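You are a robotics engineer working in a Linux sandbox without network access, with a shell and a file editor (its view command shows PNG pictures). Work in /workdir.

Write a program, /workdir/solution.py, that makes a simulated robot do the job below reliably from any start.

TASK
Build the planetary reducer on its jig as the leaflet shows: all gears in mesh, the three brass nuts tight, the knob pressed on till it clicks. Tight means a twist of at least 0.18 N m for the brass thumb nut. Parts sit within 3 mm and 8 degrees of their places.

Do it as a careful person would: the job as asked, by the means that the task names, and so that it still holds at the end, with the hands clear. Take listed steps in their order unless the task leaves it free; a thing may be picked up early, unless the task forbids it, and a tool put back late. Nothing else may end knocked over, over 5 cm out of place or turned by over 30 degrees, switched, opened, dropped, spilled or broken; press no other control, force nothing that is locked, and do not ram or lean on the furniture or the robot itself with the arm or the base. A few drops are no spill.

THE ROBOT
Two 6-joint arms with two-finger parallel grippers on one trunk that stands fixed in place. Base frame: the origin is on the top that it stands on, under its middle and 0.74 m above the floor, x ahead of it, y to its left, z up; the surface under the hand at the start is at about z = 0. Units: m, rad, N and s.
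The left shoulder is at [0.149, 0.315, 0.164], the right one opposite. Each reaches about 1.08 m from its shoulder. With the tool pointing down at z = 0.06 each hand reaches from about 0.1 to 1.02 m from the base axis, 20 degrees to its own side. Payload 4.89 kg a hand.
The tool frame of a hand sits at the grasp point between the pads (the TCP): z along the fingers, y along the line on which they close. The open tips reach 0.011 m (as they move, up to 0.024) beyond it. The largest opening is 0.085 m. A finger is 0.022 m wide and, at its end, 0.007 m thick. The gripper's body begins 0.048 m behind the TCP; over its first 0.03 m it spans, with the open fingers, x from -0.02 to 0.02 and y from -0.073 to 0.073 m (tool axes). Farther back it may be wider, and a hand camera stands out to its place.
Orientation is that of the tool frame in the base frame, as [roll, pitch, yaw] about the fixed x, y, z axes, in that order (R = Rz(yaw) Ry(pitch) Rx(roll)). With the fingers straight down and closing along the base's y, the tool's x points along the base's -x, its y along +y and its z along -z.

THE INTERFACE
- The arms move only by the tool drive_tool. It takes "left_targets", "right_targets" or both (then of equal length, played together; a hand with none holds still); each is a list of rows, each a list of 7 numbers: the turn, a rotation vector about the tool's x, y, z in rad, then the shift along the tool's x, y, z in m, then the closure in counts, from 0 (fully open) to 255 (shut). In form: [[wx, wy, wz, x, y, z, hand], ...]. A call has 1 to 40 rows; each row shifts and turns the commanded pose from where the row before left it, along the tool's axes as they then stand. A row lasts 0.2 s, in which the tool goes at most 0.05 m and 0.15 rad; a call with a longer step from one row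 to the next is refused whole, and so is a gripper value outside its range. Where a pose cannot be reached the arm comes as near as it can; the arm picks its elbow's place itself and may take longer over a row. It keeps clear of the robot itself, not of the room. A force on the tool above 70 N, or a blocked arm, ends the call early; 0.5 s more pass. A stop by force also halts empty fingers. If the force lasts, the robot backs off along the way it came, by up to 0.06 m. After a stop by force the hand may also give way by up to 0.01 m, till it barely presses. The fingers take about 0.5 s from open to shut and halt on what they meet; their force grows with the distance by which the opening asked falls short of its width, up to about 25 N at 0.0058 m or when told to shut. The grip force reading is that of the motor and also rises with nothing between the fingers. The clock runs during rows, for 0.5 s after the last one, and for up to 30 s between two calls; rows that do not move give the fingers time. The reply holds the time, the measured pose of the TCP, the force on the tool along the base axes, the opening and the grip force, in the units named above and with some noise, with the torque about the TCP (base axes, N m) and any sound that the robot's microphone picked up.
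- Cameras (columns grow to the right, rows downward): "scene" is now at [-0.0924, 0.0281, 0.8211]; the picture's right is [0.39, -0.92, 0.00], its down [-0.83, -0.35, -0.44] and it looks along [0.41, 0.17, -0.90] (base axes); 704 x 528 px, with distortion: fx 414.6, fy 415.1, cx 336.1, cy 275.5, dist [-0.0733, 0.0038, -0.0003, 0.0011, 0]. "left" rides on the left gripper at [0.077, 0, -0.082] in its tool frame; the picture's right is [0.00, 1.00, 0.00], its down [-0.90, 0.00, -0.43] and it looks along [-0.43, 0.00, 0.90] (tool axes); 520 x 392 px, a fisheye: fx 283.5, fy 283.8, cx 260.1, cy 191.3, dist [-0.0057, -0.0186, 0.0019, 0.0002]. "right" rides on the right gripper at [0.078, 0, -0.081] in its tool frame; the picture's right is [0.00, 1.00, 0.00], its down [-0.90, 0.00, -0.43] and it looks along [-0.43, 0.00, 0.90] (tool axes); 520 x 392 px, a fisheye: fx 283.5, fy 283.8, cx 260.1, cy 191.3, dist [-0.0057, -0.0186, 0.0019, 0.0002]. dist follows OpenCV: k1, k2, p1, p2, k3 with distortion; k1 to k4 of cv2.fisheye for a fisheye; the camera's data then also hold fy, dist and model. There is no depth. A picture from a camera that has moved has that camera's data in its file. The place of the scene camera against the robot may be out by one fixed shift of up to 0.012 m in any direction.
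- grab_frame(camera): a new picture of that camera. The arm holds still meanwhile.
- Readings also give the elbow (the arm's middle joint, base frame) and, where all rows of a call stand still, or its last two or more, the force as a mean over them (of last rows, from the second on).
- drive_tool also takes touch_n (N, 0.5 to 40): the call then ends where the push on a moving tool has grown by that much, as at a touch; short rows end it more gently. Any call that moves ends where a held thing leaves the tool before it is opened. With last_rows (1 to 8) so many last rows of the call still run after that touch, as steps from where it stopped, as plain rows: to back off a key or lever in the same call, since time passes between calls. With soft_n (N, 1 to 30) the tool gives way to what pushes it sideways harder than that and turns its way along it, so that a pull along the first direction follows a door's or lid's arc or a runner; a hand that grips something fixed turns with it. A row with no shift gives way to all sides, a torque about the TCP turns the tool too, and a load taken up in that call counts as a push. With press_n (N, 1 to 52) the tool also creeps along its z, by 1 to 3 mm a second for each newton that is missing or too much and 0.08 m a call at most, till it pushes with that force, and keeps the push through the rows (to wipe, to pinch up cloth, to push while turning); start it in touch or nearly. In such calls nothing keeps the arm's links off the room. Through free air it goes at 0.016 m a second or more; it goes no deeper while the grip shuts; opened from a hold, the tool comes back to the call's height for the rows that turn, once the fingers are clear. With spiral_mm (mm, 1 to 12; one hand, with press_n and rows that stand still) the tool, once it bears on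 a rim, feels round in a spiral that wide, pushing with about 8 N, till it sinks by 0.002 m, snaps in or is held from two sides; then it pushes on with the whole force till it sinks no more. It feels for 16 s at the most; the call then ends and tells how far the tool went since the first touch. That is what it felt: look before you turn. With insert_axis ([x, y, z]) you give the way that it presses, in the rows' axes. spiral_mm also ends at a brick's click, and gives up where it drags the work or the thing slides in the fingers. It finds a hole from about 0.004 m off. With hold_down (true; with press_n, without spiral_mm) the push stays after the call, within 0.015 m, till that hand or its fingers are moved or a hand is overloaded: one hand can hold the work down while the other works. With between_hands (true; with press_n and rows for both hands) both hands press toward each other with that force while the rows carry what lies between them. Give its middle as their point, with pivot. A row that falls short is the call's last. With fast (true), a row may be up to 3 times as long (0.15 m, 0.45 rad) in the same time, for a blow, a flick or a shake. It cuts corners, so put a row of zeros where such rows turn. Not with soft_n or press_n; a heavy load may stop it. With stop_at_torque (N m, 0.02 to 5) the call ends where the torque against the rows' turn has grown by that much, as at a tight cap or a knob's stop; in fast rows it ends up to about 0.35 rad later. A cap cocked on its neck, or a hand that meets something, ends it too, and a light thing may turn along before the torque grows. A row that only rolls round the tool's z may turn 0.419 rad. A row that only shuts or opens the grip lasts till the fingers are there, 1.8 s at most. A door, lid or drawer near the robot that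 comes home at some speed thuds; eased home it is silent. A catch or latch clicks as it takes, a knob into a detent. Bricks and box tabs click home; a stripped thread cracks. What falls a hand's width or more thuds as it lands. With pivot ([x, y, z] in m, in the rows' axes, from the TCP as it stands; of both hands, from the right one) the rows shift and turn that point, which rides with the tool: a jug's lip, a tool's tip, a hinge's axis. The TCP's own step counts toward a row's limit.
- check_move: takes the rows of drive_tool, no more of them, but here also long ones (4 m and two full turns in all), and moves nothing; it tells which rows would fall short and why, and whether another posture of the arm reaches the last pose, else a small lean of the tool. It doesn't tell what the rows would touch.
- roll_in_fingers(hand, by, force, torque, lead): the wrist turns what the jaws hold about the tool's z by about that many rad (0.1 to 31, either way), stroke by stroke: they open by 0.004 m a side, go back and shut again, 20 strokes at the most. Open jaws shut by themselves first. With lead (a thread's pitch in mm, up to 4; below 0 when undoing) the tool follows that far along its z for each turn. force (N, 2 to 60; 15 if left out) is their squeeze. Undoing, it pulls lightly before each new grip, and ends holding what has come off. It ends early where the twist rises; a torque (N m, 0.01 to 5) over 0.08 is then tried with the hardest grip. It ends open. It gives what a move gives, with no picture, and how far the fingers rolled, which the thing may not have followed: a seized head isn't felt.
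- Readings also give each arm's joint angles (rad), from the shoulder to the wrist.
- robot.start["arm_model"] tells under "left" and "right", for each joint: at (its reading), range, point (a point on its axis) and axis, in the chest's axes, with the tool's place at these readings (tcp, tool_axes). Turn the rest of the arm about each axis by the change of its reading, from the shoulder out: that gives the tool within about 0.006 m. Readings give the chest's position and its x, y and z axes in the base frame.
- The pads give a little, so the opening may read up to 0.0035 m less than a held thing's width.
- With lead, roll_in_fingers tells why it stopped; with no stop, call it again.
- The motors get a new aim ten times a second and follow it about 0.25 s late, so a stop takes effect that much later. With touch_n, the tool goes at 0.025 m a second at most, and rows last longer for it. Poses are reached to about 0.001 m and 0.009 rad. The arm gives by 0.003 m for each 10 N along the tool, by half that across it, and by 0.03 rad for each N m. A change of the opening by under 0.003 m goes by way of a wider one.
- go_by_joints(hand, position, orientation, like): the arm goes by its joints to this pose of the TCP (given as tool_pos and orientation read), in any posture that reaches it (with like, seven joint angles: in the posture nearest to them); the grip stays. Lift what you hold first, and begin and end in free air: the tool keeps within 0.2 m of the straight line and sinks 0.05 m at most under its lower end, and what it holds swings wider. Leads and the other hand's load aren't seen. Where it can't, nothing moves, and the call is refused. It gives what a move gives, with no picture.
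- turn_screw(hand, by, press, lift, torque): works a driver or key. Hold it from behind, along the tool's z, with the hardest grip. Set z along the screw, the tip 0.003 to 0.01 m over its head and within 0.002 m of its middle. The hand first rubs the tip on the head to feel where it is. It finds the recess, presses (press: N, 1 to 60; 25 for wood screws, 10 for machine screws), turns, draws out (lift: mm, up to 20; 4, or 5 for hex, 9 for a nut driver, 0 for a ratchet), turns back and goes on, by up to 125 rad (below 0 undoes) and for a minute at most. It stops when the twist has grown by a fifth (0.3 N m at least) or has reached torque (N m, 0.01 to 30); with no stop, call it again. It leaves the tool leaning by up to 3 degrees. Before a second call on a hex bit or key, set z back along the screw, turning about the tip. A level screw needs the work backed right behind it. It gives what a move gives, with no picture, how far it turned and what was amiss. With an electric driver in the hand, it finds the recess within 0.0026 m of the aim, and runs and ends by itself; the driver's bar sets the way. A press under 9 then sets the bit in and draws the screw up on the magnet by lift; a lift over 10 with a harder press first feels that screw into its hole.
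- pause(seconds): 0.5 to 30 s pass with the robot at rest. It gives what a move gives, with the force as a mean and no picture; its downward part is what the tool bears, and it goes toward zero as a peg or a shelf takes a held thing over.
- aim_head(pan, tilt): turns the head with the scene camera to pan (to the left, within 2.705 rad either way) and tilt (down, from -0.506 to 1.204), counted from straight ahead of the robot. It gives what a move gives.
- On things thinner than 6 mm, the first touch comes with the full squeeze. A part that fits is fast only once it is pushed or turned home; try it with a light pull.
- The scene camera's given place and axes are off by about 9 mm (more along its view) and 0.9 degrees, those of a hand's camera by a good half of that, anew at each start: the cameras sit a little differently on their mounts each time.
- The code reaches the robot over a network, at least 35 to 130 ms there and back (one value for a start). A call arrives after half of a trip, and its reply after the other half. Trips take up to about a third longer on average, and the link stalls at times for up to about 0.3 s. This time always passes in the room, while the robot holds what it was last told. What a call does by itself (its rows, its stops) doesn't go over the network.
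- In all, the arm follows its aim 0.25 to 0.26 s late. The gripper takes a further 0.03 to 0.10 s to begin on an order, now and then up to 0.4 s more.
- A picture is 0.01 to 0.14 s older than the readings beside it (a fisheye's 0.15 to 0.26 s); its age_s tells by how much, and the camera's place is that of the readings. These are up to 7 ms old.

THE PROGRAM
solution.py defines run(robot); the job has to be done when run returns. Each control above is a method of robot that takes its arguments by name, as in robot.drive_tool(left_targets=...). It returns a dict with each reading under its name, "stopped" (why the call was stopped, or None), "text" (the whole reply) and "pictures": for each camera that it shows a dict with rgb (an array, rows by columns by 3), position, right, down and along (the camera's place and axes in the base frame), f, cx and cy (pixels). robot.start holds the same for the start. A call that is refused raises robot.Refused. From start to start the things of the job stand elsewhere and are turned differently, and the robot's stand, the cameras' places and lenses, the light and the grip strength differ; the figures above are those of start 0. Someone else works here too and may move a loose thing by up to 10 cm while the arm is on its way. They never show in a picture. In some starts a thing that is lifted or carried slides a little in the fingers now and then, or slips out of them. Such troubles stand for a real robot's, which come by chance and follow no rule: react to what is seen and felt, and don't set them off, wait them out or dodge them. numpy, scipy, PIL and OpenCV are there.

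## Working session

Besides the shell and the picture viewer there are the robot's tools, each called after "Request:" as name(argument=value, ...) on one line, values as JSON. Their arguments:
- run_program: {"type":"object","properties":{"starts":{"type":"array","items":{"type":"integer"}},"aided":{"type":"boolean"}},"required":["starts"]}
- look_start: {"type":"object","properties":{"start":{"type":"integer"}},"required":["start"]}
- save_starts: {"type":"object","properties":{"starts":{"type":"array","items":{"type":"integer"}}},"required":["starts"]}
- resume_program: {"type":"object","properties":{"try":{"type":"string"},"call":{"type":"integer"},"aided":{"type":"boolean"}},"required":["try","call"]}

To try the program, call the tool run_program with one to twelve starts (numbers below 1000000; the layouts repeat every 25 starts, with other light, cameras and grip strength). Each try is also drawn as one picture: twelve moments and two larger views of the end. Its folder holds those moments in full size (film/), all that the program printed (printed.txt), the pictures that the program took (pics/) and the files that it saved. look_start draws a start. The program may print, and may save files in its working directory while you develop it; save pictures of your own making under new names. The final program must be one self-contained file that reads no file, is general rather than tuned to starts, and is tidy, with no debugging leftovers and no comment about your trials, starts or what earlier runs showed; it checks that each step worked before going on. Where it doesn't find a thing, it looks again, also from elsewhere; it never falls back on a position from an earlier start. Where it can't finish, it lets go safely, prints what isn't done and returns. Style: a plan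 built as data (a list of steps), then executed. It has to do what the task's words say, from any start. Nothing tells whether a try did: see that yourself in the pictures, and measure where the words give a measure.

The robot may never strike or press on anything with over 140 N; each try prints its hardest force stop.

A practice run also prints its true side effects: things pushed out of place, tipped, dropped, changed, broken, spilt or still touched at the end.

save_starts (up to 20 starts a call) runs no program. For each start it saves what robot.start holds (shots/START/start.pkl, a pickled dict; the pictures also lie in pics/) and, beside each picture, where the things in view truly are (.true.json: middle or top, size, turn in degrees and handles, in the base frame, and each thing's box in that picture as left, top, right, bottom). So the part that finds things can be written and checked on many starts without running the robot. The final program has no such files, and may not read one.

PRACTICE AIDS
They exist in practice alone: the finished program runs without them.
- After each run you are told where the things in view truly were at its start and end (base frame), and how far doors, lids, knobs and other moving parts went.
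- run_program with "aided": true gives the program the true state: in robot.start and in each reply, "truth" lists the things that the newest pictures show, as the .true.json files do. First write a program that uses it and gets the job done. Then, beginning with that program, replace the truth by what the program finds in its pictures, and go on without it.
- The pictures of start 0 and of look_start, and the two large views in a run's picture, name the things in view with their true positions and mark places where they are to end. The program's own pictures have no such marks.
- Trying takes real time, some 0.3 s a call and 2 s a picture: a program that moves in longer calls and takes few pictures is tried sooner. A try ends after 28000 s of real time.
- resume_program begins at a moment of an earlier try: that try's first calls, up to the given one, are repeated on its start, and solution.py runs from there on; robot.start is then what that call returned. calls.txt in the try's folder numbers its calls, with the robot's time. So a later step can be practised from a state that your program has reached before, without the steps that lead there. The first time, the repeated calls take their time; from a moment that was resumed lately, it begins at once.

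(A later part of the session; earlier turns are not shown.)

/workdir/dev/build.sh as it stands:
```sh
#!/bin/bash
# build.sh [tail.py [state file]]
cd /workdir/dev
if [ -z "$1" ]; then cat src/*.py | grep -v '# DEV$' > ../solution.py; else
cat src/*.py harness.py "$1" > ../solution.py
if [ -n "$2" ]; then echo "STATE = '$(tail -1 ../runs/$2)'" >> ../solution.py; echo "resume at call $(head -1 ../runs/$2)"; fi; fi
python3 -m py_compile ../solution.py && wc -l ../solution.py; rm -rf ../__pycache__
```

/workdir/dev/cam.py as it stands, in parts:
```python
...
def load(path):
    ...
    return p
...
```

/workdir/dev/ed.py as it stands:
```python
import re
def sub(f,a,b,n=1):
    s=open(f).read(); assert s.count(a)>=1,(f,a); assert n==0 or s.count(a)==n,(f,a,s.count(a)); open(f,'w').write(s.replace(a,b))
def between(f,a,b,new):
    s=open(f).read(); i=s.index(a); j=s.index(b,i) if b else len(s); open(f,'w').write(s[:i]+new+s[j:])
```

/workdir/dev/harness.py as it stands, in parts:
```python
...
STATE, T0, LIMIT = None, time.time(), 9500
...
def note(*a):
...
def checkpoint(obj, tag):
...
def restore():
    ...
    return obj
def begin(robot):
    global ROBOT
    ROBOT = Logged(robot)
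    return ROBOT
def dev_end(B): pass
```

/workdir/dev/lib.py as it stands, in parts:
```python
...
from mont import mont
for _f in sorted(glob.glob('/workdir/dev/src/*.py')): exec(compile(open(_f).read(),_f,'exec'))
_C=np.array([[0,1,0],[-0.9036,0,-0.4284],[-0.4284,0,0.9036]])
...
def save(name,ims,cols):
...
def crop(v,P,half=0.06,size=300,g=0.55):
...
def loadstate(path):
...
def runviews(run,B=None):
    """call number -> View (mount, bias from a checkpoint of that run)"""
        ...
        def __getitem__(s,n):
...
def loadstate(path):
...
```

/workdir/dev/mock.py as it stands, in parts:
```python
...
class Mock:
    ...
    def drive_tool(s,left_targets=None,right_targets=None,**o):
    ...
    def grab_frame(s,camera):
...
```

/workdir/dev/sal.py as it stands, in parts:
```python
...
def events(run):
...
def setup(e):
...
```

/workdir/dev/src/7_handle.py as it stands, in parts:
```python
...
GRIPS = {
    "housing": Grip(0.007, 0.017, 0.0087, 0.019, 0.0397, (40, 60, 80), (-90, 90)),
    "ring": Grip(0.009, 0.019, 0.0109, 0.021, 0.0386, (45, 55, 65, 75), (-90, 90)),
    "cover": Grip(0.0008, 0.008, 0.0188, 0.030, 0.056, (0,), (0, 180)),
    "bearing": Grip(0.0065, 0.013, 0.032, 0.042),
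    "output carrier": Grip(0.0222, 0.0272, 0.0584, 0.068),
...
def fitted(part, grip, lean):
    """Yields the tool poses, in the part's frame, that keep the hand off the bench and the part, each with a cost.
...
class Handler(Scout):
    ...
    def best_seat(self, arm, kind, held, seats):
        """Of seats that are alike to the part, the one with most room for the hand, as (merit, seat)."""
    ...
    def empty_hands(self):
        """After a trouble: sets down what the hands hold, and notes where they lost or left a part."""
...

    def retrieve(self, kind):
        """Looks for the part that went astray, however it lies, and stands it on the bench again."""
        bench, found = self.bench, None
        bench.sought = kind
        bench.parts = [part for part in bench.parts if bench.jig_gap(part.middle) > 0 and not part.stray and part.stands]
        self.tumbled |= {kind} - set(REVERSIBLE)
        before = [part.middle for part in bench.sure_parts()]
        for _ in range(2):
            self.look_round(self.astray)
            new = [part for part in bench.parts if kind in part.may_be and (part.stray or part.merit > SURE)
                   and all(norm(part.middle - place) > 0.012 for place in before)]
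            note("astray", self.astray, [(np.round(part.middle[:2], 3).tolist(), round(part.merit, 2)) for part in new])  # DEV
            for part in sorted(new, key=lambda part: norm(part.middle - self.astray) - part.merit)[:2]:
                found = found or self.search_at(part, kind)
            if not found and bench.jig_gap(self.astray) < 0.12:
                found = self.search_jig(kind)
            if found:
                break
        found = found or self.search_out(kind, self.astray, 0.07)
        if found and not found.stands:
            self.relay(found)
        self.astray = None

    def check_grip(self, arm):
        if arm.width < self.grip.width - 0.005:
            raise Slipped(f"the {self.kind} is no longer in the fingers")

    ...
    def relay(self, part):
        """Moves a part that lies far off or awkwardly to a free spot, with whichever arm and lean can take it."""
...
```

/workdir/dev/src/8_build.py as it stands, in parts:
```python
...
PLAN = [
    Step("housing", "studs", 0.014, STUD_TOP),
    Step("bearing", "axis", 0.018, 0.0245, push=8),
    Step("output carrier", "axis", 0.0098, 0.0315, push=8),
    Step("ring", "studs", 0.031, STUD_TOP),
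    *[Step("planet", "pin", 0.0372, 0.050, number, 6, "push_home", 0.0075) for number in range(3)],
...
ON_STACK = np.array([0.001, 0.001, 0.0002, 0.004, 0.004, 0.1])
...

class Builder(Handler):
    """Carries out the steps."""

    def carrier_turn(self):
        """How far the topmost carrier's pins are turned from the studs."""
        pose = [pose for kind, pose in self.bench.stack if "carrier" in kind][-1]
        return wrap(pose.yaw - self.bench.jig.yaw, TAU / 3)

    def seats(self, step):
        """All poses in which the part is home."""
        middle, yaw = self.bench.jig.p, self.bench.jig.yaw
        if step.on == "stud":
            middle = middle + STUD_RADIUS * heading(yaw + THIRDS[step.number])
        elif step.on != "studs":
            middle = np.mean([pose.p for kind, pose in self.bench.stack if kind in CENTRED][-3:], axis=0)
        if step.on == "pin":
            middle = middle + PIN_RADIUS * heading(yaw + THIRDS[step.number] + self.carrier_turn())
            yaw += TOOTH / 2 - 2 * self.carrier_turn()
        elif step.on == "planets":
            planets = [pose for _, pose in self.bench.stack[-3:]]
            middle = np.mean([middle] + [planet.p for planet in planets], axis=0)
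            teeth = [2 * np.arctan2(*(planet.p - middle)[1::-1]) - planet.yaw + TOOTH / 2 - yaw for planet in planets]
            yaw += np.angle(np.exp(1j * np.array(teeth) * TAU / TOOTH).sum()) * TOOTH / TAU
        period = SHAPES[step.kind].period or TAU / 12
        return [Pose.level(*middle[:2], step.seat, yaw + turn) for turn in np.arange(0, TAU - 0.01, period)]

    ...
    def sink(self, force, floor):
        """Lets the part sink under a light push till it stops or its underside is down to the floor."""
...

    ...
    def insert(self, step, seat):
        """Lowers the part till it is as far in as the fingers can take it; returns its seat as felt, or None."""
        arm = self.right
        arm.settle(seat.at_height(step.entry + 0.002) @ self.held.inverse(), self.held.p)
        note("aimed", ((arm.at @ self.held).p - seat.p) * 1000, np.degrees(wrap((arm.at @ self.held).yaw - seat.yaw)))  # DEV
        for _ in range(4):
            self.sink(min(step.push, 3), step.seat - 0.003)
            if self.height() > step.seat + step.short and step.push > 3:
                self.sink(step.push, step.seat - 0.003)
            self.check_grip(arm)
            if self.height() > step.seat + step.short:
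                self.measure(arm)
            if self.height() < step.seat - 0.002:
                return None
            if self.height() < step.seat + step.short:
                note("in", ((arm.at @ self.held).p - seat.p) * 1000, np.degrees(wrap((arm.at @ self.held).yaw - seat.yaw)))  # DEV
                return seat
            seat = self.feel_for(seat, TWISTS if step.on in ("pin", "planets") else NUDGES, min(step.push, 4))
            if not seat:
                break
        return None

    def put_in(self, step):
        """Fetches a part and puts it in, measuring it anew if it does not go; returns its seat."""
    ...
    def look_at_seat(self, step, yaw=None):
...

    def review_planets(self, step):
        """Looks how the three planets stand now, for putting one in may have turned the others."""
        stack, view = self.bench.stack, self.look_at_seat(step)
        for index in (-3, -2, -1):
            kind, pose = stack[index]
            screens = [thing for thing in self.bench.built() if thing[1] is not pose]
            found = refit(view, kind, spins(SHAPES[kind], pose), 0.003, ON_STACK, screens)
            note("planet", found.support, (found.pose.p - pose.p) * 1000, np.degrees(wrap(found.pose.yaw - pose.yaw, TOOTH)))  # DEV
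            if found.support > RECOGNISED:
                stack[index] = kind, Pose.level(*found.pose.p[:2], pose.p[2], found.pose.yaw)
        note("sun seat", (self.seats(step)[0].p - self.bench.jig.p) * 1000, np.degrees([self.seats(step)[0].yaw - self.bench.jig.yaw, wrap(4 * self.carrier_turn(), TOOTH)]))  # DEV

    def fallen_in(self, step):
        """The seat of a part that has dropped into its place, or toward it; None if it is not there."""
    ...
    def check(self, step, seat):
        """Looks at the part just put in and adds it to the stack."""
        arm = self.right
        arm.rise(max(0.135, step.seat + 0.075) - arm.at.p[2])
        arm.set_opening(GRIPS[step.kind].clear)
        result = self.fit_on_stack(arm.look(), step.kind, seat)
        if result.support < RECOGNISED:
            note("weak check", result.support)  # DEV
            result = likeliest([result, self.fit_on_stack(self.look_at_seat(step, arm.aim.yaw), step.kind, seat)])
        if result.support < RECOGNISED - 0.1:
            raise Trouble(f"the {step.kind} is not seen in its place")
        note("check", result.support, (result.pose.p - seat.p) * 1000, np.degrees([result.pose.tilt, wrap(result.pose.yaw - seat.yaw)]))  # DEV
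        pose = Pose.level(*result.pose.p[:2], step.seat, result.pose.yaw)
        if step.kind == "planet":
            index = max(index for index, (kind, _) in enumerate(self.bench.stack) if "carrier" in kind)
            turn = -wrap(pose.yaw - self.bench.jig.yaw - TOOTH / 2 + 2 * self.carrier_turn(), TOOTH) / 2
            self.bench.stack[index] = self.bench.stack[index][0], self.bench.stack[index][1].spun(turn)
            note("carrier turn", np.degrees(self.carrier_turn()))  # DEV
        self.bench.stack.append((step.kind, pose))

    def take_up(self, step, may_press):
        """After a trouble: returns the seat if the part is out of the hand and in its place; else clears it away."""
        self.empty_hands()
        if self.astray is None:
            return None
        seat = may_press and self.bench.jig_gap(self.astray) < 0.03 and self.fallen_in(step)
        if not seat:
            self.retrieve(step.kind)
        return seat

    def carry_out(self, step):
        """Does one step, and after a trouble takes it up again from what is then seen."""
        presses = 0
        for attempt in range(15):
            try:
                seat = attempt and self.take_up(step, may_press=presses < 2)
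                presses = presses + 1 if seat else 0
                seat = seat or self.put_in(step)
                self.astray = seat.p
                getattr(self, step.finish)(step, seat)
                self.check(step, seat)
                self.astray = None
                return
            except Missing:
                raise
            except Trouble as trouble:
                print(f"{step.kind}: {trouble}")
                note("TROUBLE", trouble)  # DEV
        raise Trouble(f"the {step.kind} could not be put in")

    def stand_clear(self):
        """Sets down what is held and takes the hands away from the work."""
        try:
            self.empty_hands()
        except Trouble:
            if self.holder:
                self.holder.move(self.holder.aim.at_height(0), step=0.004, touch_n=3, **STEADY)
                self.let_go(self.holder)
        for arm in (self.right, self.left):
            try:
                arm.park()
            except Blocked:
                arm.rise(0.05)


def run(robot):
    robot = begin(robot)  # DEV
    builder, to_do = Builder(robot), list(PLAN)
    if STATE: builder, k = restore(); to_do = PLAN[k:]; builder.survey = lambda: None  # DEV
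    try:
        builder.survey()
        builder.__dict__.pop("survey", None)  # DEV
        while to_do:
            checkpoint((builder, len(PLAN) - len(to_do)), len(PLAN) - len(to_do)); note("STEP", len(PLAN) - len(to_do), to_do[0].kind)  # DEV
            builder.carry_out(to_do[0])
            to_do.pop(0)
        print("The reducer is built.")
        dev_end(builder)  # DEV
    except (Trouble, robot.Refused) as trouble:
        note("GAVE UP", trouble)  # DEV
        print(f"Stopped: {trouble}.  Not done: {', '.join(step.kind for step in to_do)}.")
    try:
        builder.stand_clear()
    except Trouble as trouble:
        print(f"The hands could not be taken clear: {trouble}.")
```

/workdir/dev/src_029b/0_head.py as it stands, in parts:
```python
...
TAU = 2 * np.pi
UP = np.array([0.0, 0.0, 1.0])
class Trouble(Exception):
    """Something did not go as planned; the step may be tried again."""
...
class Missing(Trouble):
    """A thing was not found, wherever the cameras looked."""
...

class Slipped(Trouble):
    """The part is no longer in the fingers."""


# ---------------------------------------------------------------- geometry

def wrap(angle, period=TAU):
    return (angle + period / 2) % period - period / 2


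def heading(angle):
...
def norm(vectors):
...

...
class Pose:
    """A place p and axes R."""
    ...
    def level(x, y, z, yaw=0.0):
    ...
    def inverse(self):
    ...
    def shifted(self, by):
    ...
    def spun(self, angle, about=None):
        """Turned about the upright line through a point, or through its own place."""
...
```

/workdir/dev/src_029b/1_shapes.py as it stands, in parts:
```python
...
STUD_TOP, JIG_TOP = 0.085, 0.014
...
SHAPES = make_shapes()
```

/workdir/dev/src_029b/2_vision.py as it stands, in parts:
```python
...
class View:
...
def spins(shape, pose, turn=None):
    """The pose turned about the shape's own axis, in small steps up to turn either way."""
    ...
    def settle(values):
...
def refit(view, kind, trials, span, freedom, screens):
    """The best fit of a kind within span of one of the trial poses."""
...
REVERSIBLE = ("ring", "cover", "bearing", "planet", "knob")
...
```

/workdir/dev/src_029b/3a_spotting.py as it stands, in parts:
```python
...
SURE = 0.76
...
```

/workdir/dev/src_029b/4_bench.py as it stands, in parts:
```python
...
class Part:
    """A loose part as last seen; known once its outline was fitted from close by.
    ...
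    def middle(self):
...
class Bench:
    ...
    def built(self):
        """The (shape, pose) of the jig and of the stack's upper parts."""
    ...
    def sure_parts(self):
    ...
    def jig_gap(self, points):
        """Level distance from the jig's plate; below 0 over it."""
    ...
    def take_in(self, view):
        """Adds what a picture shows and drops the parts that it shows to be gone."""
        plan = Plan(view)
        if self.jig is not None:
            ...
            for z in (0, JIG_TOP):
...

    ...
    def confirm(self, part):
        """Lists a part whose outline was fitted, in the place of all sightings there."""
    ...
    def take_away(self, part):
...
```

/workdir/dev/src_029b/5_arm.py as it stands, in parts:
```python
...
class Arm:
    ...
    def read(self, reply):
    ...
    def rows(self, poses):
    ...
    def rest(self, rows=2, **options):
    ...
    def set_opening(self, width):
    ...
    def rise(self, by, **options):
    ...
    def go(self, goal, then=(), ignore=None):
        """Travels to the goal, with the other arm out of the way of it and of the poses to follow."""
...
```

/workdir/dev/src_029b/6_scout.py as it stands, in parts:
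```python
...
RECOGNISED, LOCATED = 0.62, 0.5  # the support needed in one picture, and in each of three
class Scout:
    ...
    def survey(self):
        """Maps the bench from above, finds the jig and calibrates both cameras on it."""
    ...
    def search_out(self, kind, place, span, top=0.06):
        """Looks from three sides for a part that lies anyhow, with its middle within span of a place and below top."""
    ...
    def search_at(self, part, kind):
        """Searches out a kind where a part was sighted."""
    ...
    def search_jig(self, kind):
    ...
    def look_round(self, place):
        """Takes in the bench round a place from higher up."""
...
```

```bash
cd /workdir; grep -h "# twist" runs/032_start{77,84}/log.txt | sed 's/  */ /g' | tr '\n' ';' | cut -c1-900; echo; grep -nE "STEP|TROUBLE|located|relay|fallen|# grip|# in hand" runs/032_start80/log.txt | sed 's/  */ /g' | cut -c1-150 | awk '/STEP 4/{f=1} f' | head -40; for k in 77 80 83 84; do grep checkpoint runs/032_start$k/log.txt | tail -1; grep -c "# check .*would meet" runs/032_start$k/log.txt; done; grep -nE "TROUBLE|located|relay|fallen|astray" runs/032_start83/log.txt | sed 's/  */ /g' | cut -c1-150; tail -5 runs/032_start83/log.txt | sed 's/  */ /g' | cut -c1-200
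```

```text
 # twist 0 -0.29 0.07; # twist 0 -0.97 0.1; # twist 0 -1.26 0.07; # twist 0 -2.06 0.22; # twist 1 -0.23 0.09; # twist 1 -0.52 0.02; # twist 1 -0.92 0.04; # twist 1 -1.83 0.14; # twist 1 -2.12 0.16; # twist 1 -2.52 0.2; # twist 1 -3.32 0.13; # twist 1 -3.72 0.12; # twist 2 -0.34 0.01; # twist 2 -0.92 0.09; # twist 2 -1.49 0.08; # twist 2 -2.12 0.11; # twist 2 -2.52 0.07; # twist 2 -2.92 0.09; # twist 2 -3.61 0.02; # twist 2 -4.18 0.03; # twist 0 -0.34 0.15; # twist 0 -0.63 0.1; # twist 0 -1.03 0.2; # twist 0 -1.6 0.16; # twist 0 -2.12 0.13; # twist 0 -2.75 0.18; # twist 0 -3.21 0.15; # twist 0 -3.84 0.17; # twist 1 -0.29 0.08; # twist 1 -0.69 0.19; # twist 1 -1.6 0.15; # twist 1 -1.89 0.15; # twist 1 -2.29 0.18; # twist 1 -2.81 0.17; # twist 1 -3.27 0.21; # twist 2 -0.34 0.11; # twist 2 -0.69 0.14; # twist 2 -0.97 0.12; # twist 2 -1.89 0.14; # twist 2 -2.18 0.09; # twist 2 -2.58 0.11; # t

314: # STEP 4 planet
319: # relay right 0.01 14.32 0.03
328: # grip planet 0.03 [ 9.28 -0.31 30.03] [ 9.35 0. 30.06]
332: # in hand 0.94 0.93 True [ 0.3808 -0.1393 -0.1465] [-0.0144 0.0858 -0.1195]
335: # in hand 0.93 0.95 True [-0.095 0.1539 -0.0594] [-0.0086 0.0526 -0.0878]
353: # grip planet 0.03 [-0.21 -0.47 30.2 ] [ 0. 0. 30.86]
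357: # in hand 1. 1. True [ 0.2457 -0.22 -0.0338] [-0.0157 0.069 -0.0285]
363: # in hand 0.95 0.94 True [ 0.2978 0.6116 -0.0266] [-0.0127 0.0353 -0.0797]
386: # STEP 5 planet
401: # grip planet 0.03 [-0.44 0.05 30.6 ] [ 0. 0. 30.86]
405: # in hand 0.96 0.97 True [ 0.0253 -0.0533 0.017 ] [-0.0174 0.058 0.0215]
408: # in hand 0.79 0.79 True [0.3847 0.4757 0.0275] [-0.12 0.01 4.1 ]
414: # TROUBLE the planet is no longer in the fingers
418: # fallen in [0.3917 0.4596 0.4398 0.4513 0.32 0.3373]
443: # located planet [0.1273, 0.4024, 0.0] 0.02 0.06 0.4 [0.1327 0.3804 0.0082] [-0.6412 0.3492 0.6833]
451: # located planet [0.2925, 0.3795, 0.0] 0.07 0.11 0.85 [0.3012 0.3966 0.0372] [-0. -0.01 1. ]
452: # relay right -0. 28.65 0.03
457: # TROUBLE the fingers have no room round the planet
460: # fallen in [0.3609 0.4038 0.4006 0.37 0.3355 0.4032]
471: # located planet [0.2925, 0.3795, 0.0] 0.07 0.11 0.8 [0.301 0.3966 0.0369] [ 0. -0.01 1. ]
472: # relay right -0. 45.84 0.03
480: # grip planet 0.03 [-15.63 0.64 30.93] [-16.14 -0. 27.3 ]
483: # TROUBLE the fingers missed the planet
486: # fallen in [0.3743 0.3696 0.3261 0.413 0.3911 0.2784]
508: # located planet [0.2609, 0.2817, 0.0] 0.02 0.06 0.22 [0.2628 0.2991 0.0234] [-0.16 0.95 0.26]
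516: # located planet [0.2925, 0.3795, 0.0] 0.07 0.11 0.82 [0.3004 0.3962 0.0372] [-0. -0.01 1. ]
517: # relay right -0. 28.65 0.03
525: # grip planet 0.03 [14.6 -0.06 31.97] [13.93 0. 28.97]
528: # TROUBLE the fingers missed the planet
531: # fallen in [0.3779 0.4439 0.4395 0.4206 0.2918 0.3275]
553: # located planet [0.1273, 0.4043, 0.0] 0.02 0.06 0.38 [0.1398 0.3931 0.0093] [-0.6788 0.2529 0.6894]
572: # located planet [0.1022, 0.3599, 0.0] 0.02 0.06 0.42 [0.1062 0.3622 0.0451] [ 0.7296 0.6839 -0.003 ]
581: # located planet [0.2925, 0.3795, 0.0] 0.07 0.11 0.87 [0.3002 0.3967 0.037 ] [-0.01 -0. 1. ]
582: # relay left -0. 45.84 0.03
592: # grip planet 0.03 [14.42 -0.17 30.47] [13.64 -0. 27.3 ]
595: # TROUBLE the fingers missed the planet
600: # fallen in [0.4063 0.4066 0.3491 0.3727 0.3656 0.3519]
628: # located planet [0.1359, 0.4187, 0.0] 0.02 0.06 0.38 [0.1569 0.4407 0.0216] [-0.8425 -0.2231 0.4904]
636: # located planet [0.2925, 0.3795, 0.0] 0.07 0.11 0.86 [0.2999 0.3963 0.037 ] [-0.01 -0.01 1. ]
637: # relay left -0. 28.65 0.03
   # checkpoint 17 real 1869 cpu 106
0
   # checkpoint 5 real 660 cpu 115
0
   # checkpoint 15 real 2170 cpu 163
0
   # checkpoint 17 real 2007 cpu 135
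0
83: # relay left 0.01 0. 0.03
185: # relay left 0.01 0. 0.01
214: # relay left 0.01 0. 0.01
332: # TROUBLE the part slipped out of the fingers
336: # fallen in [0.3025 0.3164 0.3201 0.3601 0.2574 0.3175]
339: # astray [0.2751 0.2621 0.1067] [([0.252, 0.164], 1.0), ([0.084, 0.35], 0.38)]
347: # located planet [0.2515, 0.1645, 0.0] 0.02 0.06 0.85 [ 0.2514 0.164 -0.0001] [-0. -0. 1.]
366: # TROUBLE the part slipped out of the fingers
370: # fallen in [0.2806 0.3333 0.2844 0.3251 0.3241 0.3435]
373: # astray [0.2712 0.2365 0.1233] [([0.082, 0.351], 0.43), ([0.394, 0.304], 0.46)]
392: # located planet [0.3945, 0.3043, 0.0] 0.02 0.06 0.18 [0.3749 0.2855 0.0169] [-0.97 0. 0.23]
413: # located planet [0.0817, 0.3506, 0.0] 0.02 0.06 0.36 [0.1023 0.3706 0.0168] [-0.4796 0.5229 0.7046]
422: # located planet [0.2927, 0.2798, 0.0] 0.07 0.11 0.79 [0.2627 0.2587 0.0501] [0. 0. 1.]
423: # relay right 0.01 0. 0.03
665: # TROUBLE the part slipped out of the fingers
669: # fallen in [0.3275 0.3782 0.3776 0.4156 0.2434 0.3439]
672: # astray [0.2907 0.2564 0.1121] [([0.294, 0.131], 1.0), ([0.083, 0.349], 0.38)]
680: # located planet [0.2938, 0.1311, 0.0] 0.02 0.06 0.83 [ 0.2937 0.1306 -0. ] [-0.01 -0. 1. ]
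907: # relay right 0.01 14.32 0.03
984: # relay left 0.01 45.84 0.03
 # relay left 0.01 45.84 0.03
652 t1498.2 {left: 1} p[134.0 571.7 131.4] o[179.8 31.7 89.7] F[0.02 -0.38 0.12] T[-0.01 -0.01 0.0] w0.036 
653 t1501.1 {left: 11} p[164.4 535.3 63.8] o[179.9 45.8 45.6] F[0.41 0.0 -0.17] T[-0.01 0.0 0.05] w0.036 
654 pic left
 # examine nut 1. [0.1322 0.5047 0. ] {'nut': 0.88} [0.1316 0.5044 0. ] [-0.2013 0. ]
```

```bash
cd /workdir; cat > dev/v1.py <<'EOF'
from sal import *
ims=[]
E=[e for e in events('032_start80') if e.support>=0.5 and e.kind=='planet']
for e in (E[0],E[-1]):
    B,vs=setup(e); ims+=[crop(v,B.bench.jig.p+[0,0,0.045],0.055,260) for v in vs]
save('a',ims,6)
EOF
dev/py v1.py
```

```text
(no output)
```

View /workdir/v/a.png

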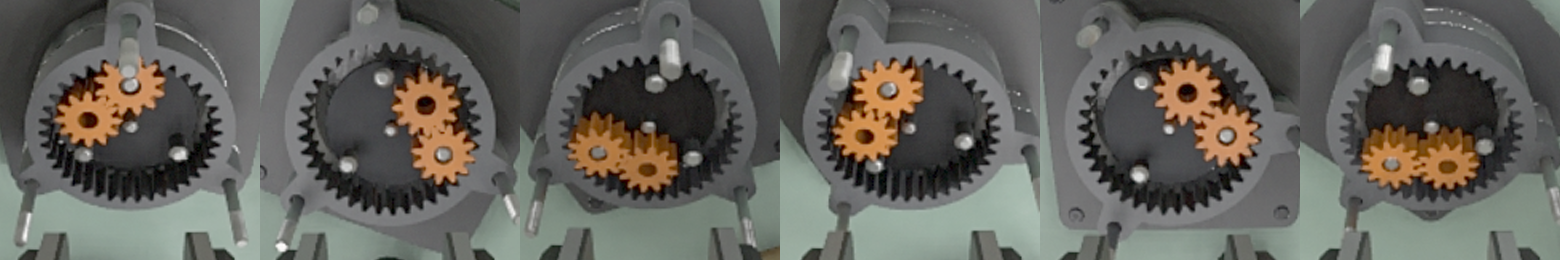

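```bash
cd /workdir; cp -r dev/src dev/src_032; cd dev/src; cat > /tmp/p2.py <<'EOF'
import sys; sys.path.insert(0,'/workdir/dev')
from ed import *
sub('0_head.py','''class Slipped(Trouble):
    """The part is no longer in the fingers."""
''','''class Slipped(Trouble):
    """The part is no longer in the fingers."""


class Trapped(Trouble):
    """A gear lies in a ring where the fingers cannot get at it."""


MISHAPS = (Trouble, ValueError, cv2.error)  # a picture that cannot be worked out is a trouble like any other
''')
sub('4_bench.py','''        """Adds what a picture shows and drops the parts that it shows to be gone."""
''','''        """Adds what a picture from above shows and drops the parts that it shows to be gone."""
        if view.camera.p[2] < STUD_TOP + 0.025:
            return
''')
f='7_handle.py'
between(f,'    def retrieve(self, kind):','    def check_grip','''    def seek(self, kind):
        """The part that went astray, however it lies, or None."""
        bench = self.bench
        bench.sought = kind
        bench.parts = [part for part in bench.parts if bench.jig_gap(part.middle) > 0 and not part.stray and part.stands]
        self.tumbled |= {kind} - set(REVERSIBLE)
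        before = [part.middle for part in bench.sure_parts()]
        for _ in range(2):
            self.look_round(self.astray)
            new = [part for part in bench.parts if kind in part.may_be and (part.stray or part.merit > SURE)
                   and all(norm(part.middle - place) > 0.012 for place in before)]
            note("astray", self.astray, [(np.round(part.middle[:2], 3).tolist(), round(part.merit, 2)) for part in new])  # DEV
            leads = sorted(new, key=lambda part: norm(part.middle - self.astray) - part.merit)[:2]
            if bench.jig_gap(self.astray) < 0.12:
                leads.insert(sum(part.merit > 0.6 for part in leads), None)
            for lead in leads:
                found = self.search_at(lead, kind) if lead else self.search_jig(kind)
                if found:
                    return found
        return self.search_out(kind, self.astray, 0.07)

    def retrieve(self, kind, part=None, tries=2):
        """Stands this part, or else the one that went astray, on the bench again; tells whether that worked."""
        for _ in range(tries):
            try:
                self.empty_hands()
                if not part and self.astray is not None:
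                    part = self.seek(kind)
                if part and not part.stands:
                    self.astray = part.middle
                    self.relay(part)
                self.astray = None
                return True
            except MISHAPS as trouble:
                print(f"{kind}: {trouble}")
                note("TROUBLE", trouble)  # DEV
                part = None
        return False

''')
f='8_build.py'
between(f,'class Builder(Handler):','    def seats(self','''class Builder(Handler):
    """Carries out the steps.  upset says that something may have knocked the stack's gears round."""

    def __init__(self, robot):
        super().__init__(robot)
        self.to_do, self.upset = list(PLAN), False

    def topmost(self, kind):
        """The index in the stack of the last part of this kind."""
        return max(index for index, (other, _) in enumerate(self.bench.stack) if kind in other)

    def carrier_turn(self):
        """How far the topmost carrier's pins are turned from the studs."""
        return wrap(self.bench.stack[self.topmost("carrier")][1].yaw - self.bench.jig.yaw, TAU / 3)

''')
sub(f,'''        if step.on == "planets":
            self.review_planets(step)
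''','''        if self.upset and step.on in ("pin", "planets"):
            self.review_carrier(step)
        if step.on == "planets":
            self.review_planets(step)
''')
between(f,'    def review_planets(self, step):','        note("sun seat"','''    def review(self, view, index):
        """The pose of a part of the stack as the picture shows it, however it has turned; else the pose it had."""
        kind, pose = self.bench.stack[index]
        screens = [thing for thing in self.bench.built() if thing[1] is not pose]
        found = refit(view, kind, spins(SHAPES[kind], pose), 0.003 if kind == "planet" else 0.001, ON_STACK, screens)
        note("review", kind, found.support, (found.pose.p - pose.p) * 1000, np.degrees(wrap(found.pose.yaw - pose.yaw, SHAPES[kind].period)))  # DEV
        return Pose.level(*found.pose.p[:2], pose.p[2], found.pose.yaw) if found.support > RECOGNISED else pose

    def review_carrier(self, step):
        """Looks how far the topmost carrier has turned; its planets roll along in the ring."""
        stack, first = self.bench.stack, self.topmost("carrier")
        turn = wrap(self.review(self.look_at_seat(step), first).yaw - stack[first][1].yaw, TAU / 3)
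        for index, (kind, pose) in enumerate(stack[first:], first):
            if kind != "ring" and abs(turn) > 0.03:
                stack[index] = kind, pose.spun(turn, stack[first][1].p).spun(-3 * turn * (kind == "planet"))
        self.upset = False

    def review_planets(self, step):
        """Looks how the three planets stand now, for putting one in may have turned the others."""
        view = self.look_at_seat(step)
        for index in (-3, -2, -1):
            self.bench.stack[index] = "planet", self.review(view, index)
''')
sub(f,'''            index = max(index for index, (kind, _) in enumerate(self.bench.stack) if "carrier" in kind)
''','''            index = self.topmost("carrier")
''')
between(f,'    def take_up(self','    def stand_clear','''    def take_up(self, step, may_press):
        """After a trouble: returns the seat if the part is out of the hand and in its place; else clears it away."""
        self.empty_hands()
        if self.astray is None:
            return None
        self.upset = True
        seat = may_press and self.bench.jig_gap(self.astray) < 0.03 and self.fallen_in(step)
        if seat or self.retrieve(step.kind):
            return seat
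        left_in_ring = not self.holder and self.astray is not None and norm((self.astray - self.bench.jig.p)[:2]) < 0.03
        if left_in_ring and step.kind in ("planet", "sun"):
            raise Trapped(f"the {step.kind} is trapped in the ring")
        raise Trouble(f"the {step.kind} is not back on the bench")

    def carry_out(self, step):
        """Does one step, and after a trouble takes it up again from what is then seen."""
        presses = 0
        for attempt in range(10):
            try:
                seat = attempt and self.take_up(step, may_press=presses < 2)
                presses = presses + 1 if seat else 0
                seat = seat or self.put_in(step)
                self.astray = seat.p
                getattr(self, step.finish)(step, seat)
                self.check(step, seat)
                self.astray = None
                return
            except (Missing, Trapped):
                raise
            except MISHAPS as trouble:
                print(f"{step.kind}: {trouble}")
                note("TROUBLE", trouble, "" if isinstance(trouble, Trouble) else traceback.format_exc())  # DEV
        raise Trouble(f"the {step.kind} could not be put in")

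    def take_apart(self):
        """Frees a trapped gear: the ring round it, then the gear, then that ring's planets go back to the bench."""
        def take_off(index):
            part = Part(*stack.pop(index), known=True)
            self.bench.confirm(part)
            return self.retrieve(part.kind, part, tries=6)

        stack, ring = self.bench.stack, self.topmost("ring")
        kind, place, self.to_do = self.to_do[0].kind, self.astray, PLAN[ring:]
        if take_off(ring):
            self.astray = place
            if self.retrieve(kind, tries=6) and all(take_off(-1) for _ in stack[ring:]):
                return
        raise Trouble("the stage could not be taken apart")

    def build(self):
        """Goes through the plan, and back to the last ring if a gear gets trapped in it."""
        for _ in range(5):
            try:
                while self.to_do:
                    k = len(PLAN) - len(self.to_do); checkpoint((self, k), k); note("STEP", k, self.to_do[0].kind)  # DEV
                    self.carry_out(self.to_do[0])
                    self.to_do.pop(0)
                return
            except Trapped as trouble:
                print(f"Taking the last stage apart: {trouble}.")
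                note("TROUBLE apart")  # DEV
                self.take_apart()
        raise Trouble("gears keep getting trapped")

''')
between(f,'def run(robot):',None,'''def run(robot):
    robot = begin(robot)  # DEV
    builder = Builder(robot)
    if STATE: builder = resumed(); builder.survey = lambda: None  # DEV
    try:
        builder.survey()
        builder.__dict__.pop("survey", None)  # DEV
        builder.build()
        print("The reducer is built.")
        dev_end(builder)  # DEV
    except (*MISHAPS, robot.Refused) as trouble:
        note("GAVE UP", trouble, traceback.format_exc())  # DEV
        print(f"Stopped: {trouble}.  Not done: {', '.join(step.kind for step in builder.to_do)}.")
    try:
        builder.stand_clear()
    except MISHAPS as trouble:
        print(f"The hands could not be taken clear: {trouble}.")
''')
sub('../harness.py','def begin(robot):','''def resumed():
    B, k = restore(); B.to_do, B.upset = PLAN[k:], False
    return B
def begin(robot):''')
EOF
python3 /tmp/p2.py; cd /workdir; cat > dev/e18.py <<'EOF'
"""carrier review on pictures taken at planet steps"""
from lib import *
import lib
for run in sys.argv[1:]:
    L=open(f'/workdir/runs/{run}/log.txt').read().split('\n'); _,V=runviews(run); out=[]
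    for n in V:
        h,path,t,step,nxt=dict.__getitem__(V,n)
        if step in (4,5,6,7,9,10,11,12) and ('fallen' in nxt or '# planet' in nxt or '# review' in nxt):
            B=loadstate(f'{run}/state_{step}.b64')[0]; rows=[]; lib.note=lambda *a: rows.append(a)
            i=B.topmost('carrier'); kind,pose=B.bench.stack[i]; B.review(V[n],i); out.append('%d:%.2f/%.1f'%(step,rows[0][2],rows[0][4]))
    print(run,*out[:12],flush=True)
EOF
dev/py e18.py 032_start80 032_start83 032_start77 032_start84 029_start37 029_start36 029_start35 029_start31 029_start30; sed -n 408,414p runs/032_start80/log.txt | sed 's/  */ /g' | cut -c1-200; head -1 runs/032_start77/state_17.b64; head -1 runs/032_start80/state_5.b64; sed -n 399,400p runs/032_start80/log.txt | cut -c1-100
```

```text
032_start80 5:0.78/0.7 5:0.70/0.3 5:0.69/0.2 5:0.71/0.3 5:0.64/-7.3 5:0.64/-5.1 5:0.66/-4.7 5:0.68/-4.1 5:0.70/-3.4 5:0.67/-7.1 5:0.72/-2.5 5:0.64/-7.0
032_start83 5:0.81/-0.5 5:0.73/1.5 7:0.80/1.6 10:0.78/1.5 12:0.80/2.1
032_start77 7:0.82/0.8 12:0.78/3.3
032_start84 7:0.79/16.6 12:0.81/-2.4
029_start37 4:0.82/-0.2 5:0.69/0.3 7:0.83/-4.1 11:0.71/0.3 11:0.65/-1.9 11:0.72/0.8 11:0.68/-3.3 11:0.76/-1.6 11:0.70/1.7 11:0.61/2.2 11:0.79/1.5 11:0.75/-1.1
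029_start36 7:0.28/22.5 10:0.69/1.2 12:0.00/-60.0 12:0.75/-2.5 12:0.00/-60.0 12:0.11/-41.7 12:0.77/-3.4 12:0.00/-60.0 12:0.00/-60.0 12:0.00/-60.0 12:1.00/37.3 12:0.78/1.8
029_start35 7:0.84/-1.2 12:0.79/2.3
029_start31 7:0.77/-4.0 12:0.83/3.0
029_start30 7:0.82/2.4 12:0.82/-3.8
 # in hand 0.79 0.79 True [0.3847 0.4757 0.0275] [-0.12 0.01 4.1 ]
294 t712.4 {right: 15 touch_n: 6 soft_n: 20} p[282.3 400.8 82.9] o[179.7 -0.7 -85.6] F[-0.5 -0.2 -0.1] T[-0.05 -0.03 -0.03] w0.0002 stopped in row 15: touch
 # aimed [ 0.63 -0.19 15.06] 0.01
295 t716.0 {right: 15 press_n: 3} p[282.2 400.7 72.6] o[179.7 -0.7 -85.6] F[0.53 -0.03 1.49] T[0.04 0.03 0.04] w0.0002 
296 t717.8 {right: 6 press_n: 3} p[282.3 400.7 72.5] o[179.7 -0.7 -85.6] F[0.82 0.03 2.83] T[0.01 -0.02 0.02] w0.0002 
 # pressed 41.86 [0.4 0.1 3.3]
 # TROUBLE the planet is no longer in the fingers
525
277
287 t700.0  {right: 2 touch_n: 4 soft_n: 20} p[279.4 232.5 30.5] o[-180.0 -0.5 -160.8] F[-0.3 -1.2 -
288 t701.0  {right: 1} p[279.4 232.5 30.6] o[-180.0 -0.5 -160.8] F[-0.08 0.09 0.13] T[-0.01 -0.01 -0
```

```bash
cd /workdir; grep -E "STEP|carrier turn|# planet|# check [0-9]\.|sun seat|felt" runs/032_start84/log.txt | sed 's/  */ /g' | cut -c1-120 | sed -n 5,26p; cd dev/src; cat > /tmp/p3.py <<'EOF'
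import sys; sys.path.insert(0,'/workdir/dev')
from ed import *
f='8_build.py'
between(f,'    def review(self, view, index):','        note("sun seat"','''    def review(self, view, index, trials, span):
        """The pose of a part of the stack as the picture shows it, near one of the trials; else the pose it had."""
        kind, pose = self.bench.stack[index]
        found = refit(view, kind, trials, span, ON_STACK, [thing for thing in self.bench.built() if thing[1] is not pose])
        note("review", kind, found.support, (found.pose.p - pose.p) * 1000, np.degrees(wrap(found.pose.yaw - pose.yaw, SHAPES[kind].period)))  # DEV
        return Pose.level(*found.pose.p[:2], pose.p[2], found.pose.yaw) if found.support > RECOGNISED else pose

    def review_carrier(self, view):
        """Looks how far the topmost carrier has turned, by its last planet or else by its pins."""
        def rolled(index, turn):
            kind, pose = stack[index]
            return pose.spun(turn, axis).spun(-3 * turn * (kind == "planet"))

        stack, first = self.bench.stack, self.topmost("carrier")
        axis, gears = stack[first][1].p, [index for index in range(first, len(stack)) if stack[index][0] != "ring"]
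        kind, was = stack[gears[-1]]
        now = self.review(view, gears[-1], [rolled(gears[-1], turn) for turn in np.linspace(-1, 1, 61)], 0.001)
        turn = now.yaw - was.yaw if kind != "planet" else np.angle(complex(*(now.p - axis)[:2]) / complex(*(was.p - axis)[:2]))
        note("carrier rolled", np.degrees(wrap(turn)))  # DEV
        for index in gears if abs(wrap(turn)) > 0.04 else []:
            stack[index] = stack[index][0], rolled(index, wrap(turn))

    def review_gears(self, step):
        """Looks how the gears stand that this one is to mesh with, for they turn easily."""
        stack, view = self.bench.stack, self.look_at_seat(step)
        self.review_carrier(view)
        self.upset = False
        for index in (-3, -2, -1) if step.on == "planets" else ():
            stack[index] = "planet", self.review(view, index, spins(SHAPES["planet"], stack[index][1]), 0.003)
''')
sub(f,'''        if self.upset and step.on in ("pin", "planets"):
            self.review_carrier(step)
        if step.on == "planets":
            self.review_planets(step)
''','''        if step.on == "planets" or step.on == "pin" and self.upset:
            self.review_gears(step)
''')
sub(f,'''        for _ in range(4):
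            self.sink(min(step.push, 3), step.seat - 0.003)
''','''        for _ in range(4):
            self.check_grip(arm)
            self.sink(min(step.push, 3), step.seat - 0.003)
''')
EOF
python3 /tmp/p3.py; cd /workdir; python3 - <<'EOF'
import sys; sys.path.insert(0,'/workdir/dev')
from ed import *
sub('dev/e18.py',"i=B.topmost('carrier'); kind,pose=B.bench.stack[i]; B.review(V[n],i); out.append('%d:%.2f/%.1f'%(step,rows[0][2],rows[0][4]))","t=time.time(); B.review_carrier(V[n]); out.append('%d:%.2f/%.1f'%(step,rows[0][2],rows[1][1]))")
sub('dev/e18.py',"*out[:12],","*out[:12],'%.1fs'%(time.time()-t),")
EOF
dev/py e18.py 032_start80 032_start83 032_start77 032_start84 029_start37 029_start35 029_start31 029_start30
```

```text
 # STEP 2 output carrier
 # check 0.85 [0.1301 0.2843 0.057 ] [ 0.1125 -0.147 ]
 # STEP 3 ring
 # check 0.88 [-0.5061 0.2503 0.1834] [ 0.2543 -0.3277]
 # STEP 4 planet
 # check 0.95 [-0.4546 -0.0824 0.0468] [0.0301 0.1509]
 # carrier turn -0.22
 # STEP 5 planet
 # check 0.97 [-0.0736 -0.2801 0.061 ] [0.0405 0.1207]
 # carrier turn -0.28
 # STEP 6 planet
 # check 0.94 [ 0.0365 -0.3648 0.0153] [ 0.0304 -0.0361]
 # carrier turn -0.26
 # STEP 7 middle carrier
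 # planet 0.95 [-0.2172 -0.4012 0.0682] 1.03
 # planet 0.95 [-0.5532 -0.5569 0.0943] -0.07
 # planet 0.86 [-0.0841 -0.1227 0.0181] 0.1
 # sun seat [-0.32 -0.55 37.2 ] [-0.21 -1.06]
 # check 0.8 [0.4206 0.0683 0.3123] [0.1624 0.0889]
 # STEP 8 ring
 # check 0.68 [-0.1783 -0.2369 0.1943] [0.0548 0.4387]
 # STEP 9 planetTraceback (most recent call last):
  File "/workdir/dev/e18.py", line 11, in <module>
    print(run,*out[:12],'%.1fs'%(time.time()-t),flush=True)
                                 ~~~~~~~~~~~^~
TypeError: unsupported operand type(s) for -: 'float' and 'tuple'
```

```bash
cd /workdir; sed -i 's/h,path,t,step,nxt=/h,path,_t,step,nxt=/' dev/e18.py; dev/py e18.py 032_start80 032_start83 032_start77 032_start84 029_start37 029_start35 029_start31 029_start30
cat > dev/t_exp.py <<'EOF'


NUTSTATE = '@NUT@'
PLSTATE = '@PL@'
def angles(B, tag):
    r = ROBOT._r.grab_frame(camera='right'); T = r.get('truth'); T = T['things'] if isinstance(T, dict) and 'things' in T else T
    try: note(tag, [(t['name'][:9], np.round(t.get('centre') or t.get('top'), 4).tolist(), [t[k] for k in t if 'turn' in k or 'yaw' in k]) for t in T if 'nut' in t['name'] and (t.get('centre') or t.get('top'))[2] > 0.05])
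    except Exception: note(tag, str(T)[:1500])
def nut_test(B):
    a = B.right
    for step in PLAN[14:17]:
        grip = GRIPS['nut']; held = next(fitted(Part('nut', Pose.level(0, 0, 0)), grip, 0))[0].inverse(); _, seat = B.best_seat(a, 'nut', held, B.seats(step)); goal = seat @ held.inverse()
        a.set_opening(grip.clear); a.go(goal.shifted(0.03 * UP), [goal], B.bench.jig); angles(B, 'before %d' % step.number)
        for lim in {0: (0.19, 0.25, 0.32), 1: (0.21, 0.21, 0.28), 2: (-0.15, -0.19, -0.25)}[step.number]:
            a.settle(goal); a.set_opening(0); a.rest(3); y0 = a.at.yaw; t0 = a.torque[2]
            poses = [a.aim.spun(-np.sign(lim) * 0.02 * k) for k in range(1, 21)]
            r = ROBOT.drive_tool(right_targets=a.rows(poses), stop_at_torque=abs(lim)); a.read(r); a.aim = a.at
            note('twist', step.number, lim, np.degrees(wrap(a.at.yaw - y0)), a.torque[2] - t0, r['stopped'])
            a.set_opening(grip.clear); a.rise(0.03); angles(B, 'after')
_run = run
def run(robot):
    global STATE
    nuts = robot.start['time'] > 1000
    STATE = NUTSTATE if nuts else PLSTATE
    begin(robot); B = resumed()
    for a in (B.left, B.right): a.read(robot.start); a.aim = a.at
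    if nuts:
        return nut_test(B)
    B.bench.take_away(min(B.bench.parts, key=lambda p: norm(p.pose.p - [0.2794, 0.2325, 0])))
    B.right.opening = 0; B.right.set_opening(0.036); B.right.rise(0.05); B.astray = np.array([0.2823, 0.4007, 0.042]); B.grip = GRIPS['planet']
    put_in, first = Builder.put_in, [1]
    def pi(self, step):
        if first: first.pop(); raise Slipped('as before')
        if len(self.to_do) < 10: raise Missing('enough')
        return put_in(self, step)
    Builder.put_in = pi
    try: B.build()
    except MISHAPS as e: note('GAVE UP', e, traceback.format_exc())
    B.stand_clear()
EOF
python3 - <<'EOF'
s=open('/workdir/dev/t_exp.py').read()
s=s.replace('@NUT@',open('/workdir/runs/032_start77/state_17.b64').read().split('\n')[1]).replace('@PL@',open('/workdir/runs/032_start80/state_5.b64').read().split('\n')[1])
open('/workdir/dev/t_exp2.py','w').write(s)
EOF
dev/build.sh t_exp2.py; python3 -c "
import json,glob
print(json.load(open(sorted(glob.glob('/workdir/shots/0/pics/*.true.json'))[0]))['things'][0])"; sed -n '525p;526p' runs/032_start77/calls.txt; sed -n '295,297p' runs/032_start80/calls.txt
```

```text
032_start80 5:0.95/1.5 5:0.91/1.0 5:0.82/-1.0 5:0.97/-0.1 5:0.80/-4.2 5:0.82/-3.9 5:0.83/-4.0 5:0.82/-3.9 5:0.94/-1.5 5:0.84/-1.3 5:0.83/-1.1 5:0.84/-1.6 0.3s
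032_start83 5:0.95/-0.1 5:0.90/-0.0 7:0.79/0.3 10:0.93/0.2 12:0.77/-0.4 0.2s
032_start77 7:0.73/-0.4 12:0.77/-0.7 0.2s
032_start84 7:0.86/-0.0 12:0.83/-0.4 0.2s
029_start37 4:0.82/-0.2 5:0.97/-0.1 7:0.80/-0.1 11:0.73/-1.7 11:0.98/-0.7 11:0.95/-1.9 11:0.96/-1.6 11:0.95/-1.8 11:0.97/-0.5 11:0.99/-0.6 11:0.98/-0.4 11:0.90/-1.0 0.2s
029_start35 7:0.79/-0.1 12:0.79/-0.6 0.2s
029_start31 7:0.82/0.4 12:0.87/-0.2 0.2s
029_start30 7:0.78/-0.4 12:0.77/-0.1 0.2s
2488 ../solution.py
{'name': 'bearing housing', 'centre': [0.434, 0.38, 0.009], 'size': [0.106, 0.104, 0.017], 'yaw': -76.0, 'tilt': 0, 'foot_top_z': [0.0, 0.017], 'box': [114, 83, 180, 150]}
525 1374.9 s grab_frame
526 1381.4 s drive_tool
295 716.0 s drive_tool
296 717.8 s drive_tool
297 718.8 s drive_tool
```

Request:
resume_program(try="032_start77", call=525, aided=true)

```text
start 77: the program ran to its end; ended at 1480 s after 81 calls; force stops 0; side effects: none; picture: runs/033_start77/film.png
truly, at the start (base frame, m): bearing housing middle [0.434, 0.154, 0.009], turned -99.0 degrees; ball bearing middle [0.31, -0.096, 0.007], turned -154.0 degrees; output carrier middle [0.156, 0.307, 0.019], turned 70.0 degrees; middle carrier middle [0.174, 0.057, 0.015], turned -33.0 degrees; sun gear middle [0.262, -0.029, 0.017], turned -62.0 degrees; reducer cover middle [0.508, -0.255, 0.004], turned 109.0 degrees; ring gear middle [0.472, 0.458, 0.01], turned -36.0 degrees; planet gear middle [0.154, 0.156, 0.006], turned 135.0 degrees; planet gear middle [0.326, -0.256, 0.006], turned -141.0 degrees; planet gear middle [0.119, -0.16, 0.006], turned -11.0 degrees; ring gear middle [0.202, 0.443, 0.01], turned 40.0 degrees; planet gear middle [0.437, 0.039, 0.006], turned -138.0 degrees; planet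 gear middle [0.203, -0.148, 0.006], turned -63.0 degrees; planet gear middle [0.155, -0.035, 0.006], turned 36.0 degrees; brass thumb nut middle [0.39, -0.086, 0.008], turned 22.0 degrees; brass thumb nut middle [0.287, 0.17, 0.008], turned 44.0 degrees
truly, at the end (base frame, m): bearing housing middle [0.289, 0.086, 0.023], turned 30.0 degrees; ball bearing middle [0.293, 0.08, 0.025], turned -154.0 degrees; sun gear middle [0.294, 0.08, 0.072], turned -39.0 degrees; reducer cover middle [0.289, 0.073, 0.073], turned 150.0 degrees; ring gear middle [0.301, 0.079, 0.059], turned -90.0 degrees; planet gear middle [0.281, 0.059, 0.062], turned -175.0 degrees; ring gear middle [0.301, 0.08, 0.04], turned -90.0 degrees; planet gear middle [0.317, 0.079, 0.043], turned 152.0 degrees; planet gear middle [0.318, 0.079, 0.062], turned -57.0 degrees; input knob middle [0.071, -0.06, 0.009], turned 91.0 degrees; brass thumb nut middle [0.267, 0.125, 0.084], turned -15.0 degrees; brass thumb nut middle [0.345, 0.08, 0.084], turned -36.0 degrees; brass thumb nut middle [0.267, 0.035, 0.084], turned 2.0 degrees; parts block middle [0.283, 0.28, 0.015], turned -90.0 degrees; reducer leaflet middle [0.612, 0.097, 0.133], turned -89.0 degrees
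```

Request:
resume_program(try="032_start80", call=296)

```text
start 80: the program ran to its end; ended at 1328 s after 306 calls; force stops 0; side effects: none; picture: runs/034_start80/film.png
truly, at the start (base frame, m): bearing housing middle [0.412, 0.452, 0.009], turned 65.0 degrees; ball bearing middle [0.17, 0.478, 0.007], turned 87.0 degrees; output carrier middle [0.189, 0.541, 0.019], turned -179.0 degrees; middle carrier middle [0.16, 0.205, 0.015], turned 69.0 degrees; sun gear middle [0.405, 0.271, 0.017], turned -35.0 degrees; reducer cover middle [0.188, 0.005, 0.004], turned 112.0 degrees; ring gear middle [0.392, 0.749, 0.01], turned -33.0 degrees; planet gear middle [0.246, 0.109, 0.006], turned 92.0 degrees; planet gear middle [0.37, -0.006, 0.006], turned 85.0 degrees; planet gear middle [0.44, 0.069, 0.006], turned -129.0 degrees; ring gear middle [0.071, 0.688, 0.01], turned 5.0 degrees; planet gear middle [0.22, 0.281, 0.006], turned -11.0 degrees; planet gear middle [0.21, 0.398, 0.006], turned -11.0 degrees; planet gear middle [0.332, 0.165, 0.006], turned 12.0 degrees; input knob middle [0.334, 0.276, 0.009], turned 116.0 degrees; brass thumb nut middle [0.089, 0.301, 0.008], turned 162.0 degrees
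truly, at the end (base frame, m): bearing housing middle [0.289, 0.373, 0.023], turned 150.0 degrees; output carrier middle [0.293, 0.38, 0.029], turned -122.0 degrees; middle carrier middle [0.293, 0.381, 0.052], turned 116.0 degrees; sun gear middle [0.405, 0.271, 0.017], turned -35.0 degrees; reducer cover middle [0.188, 0.005, 0.004], turned 112.0 degrees; ring gear middle [0.301, 0.38, 0.06], turned -90.0 degrees; planet gear middle [0.246, 0.109, 0.006], turned 92.0 degrees; planet gear middle [0.37, -0.006, 0.006], turned 85.0 degrees; planet gear middle [0.44, 0.069, 0.006], turned -129.0 degrees; ring gear middle [0.289, 0.373, 0.041], turned 150.0 degrees; planet gear middle [0.281, 0.401, 0.043], turned -118.0 degrees; planet gear middle [0.317, 0.38, 0.043], turned 122.0 degrees; planet gear middle [0.28, 0.36, 0.043], turned -26.0 degrees; input knob middle [0.334, 0.276, 0.009], turned 116.0 degrees; brass thumb nut middle [0.089, 0.301, 0.008], turned 162.0 degrees; brass thumb nut middle [0.474, 0.249, 0.008], turned 60.0 degrees
planet: as before
planet: the fingers missed the planet
planet: the fingers missed the planet
Taking the last stage apart: the planet is trapped in the ring.
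planet: the fingers missed the planet
```

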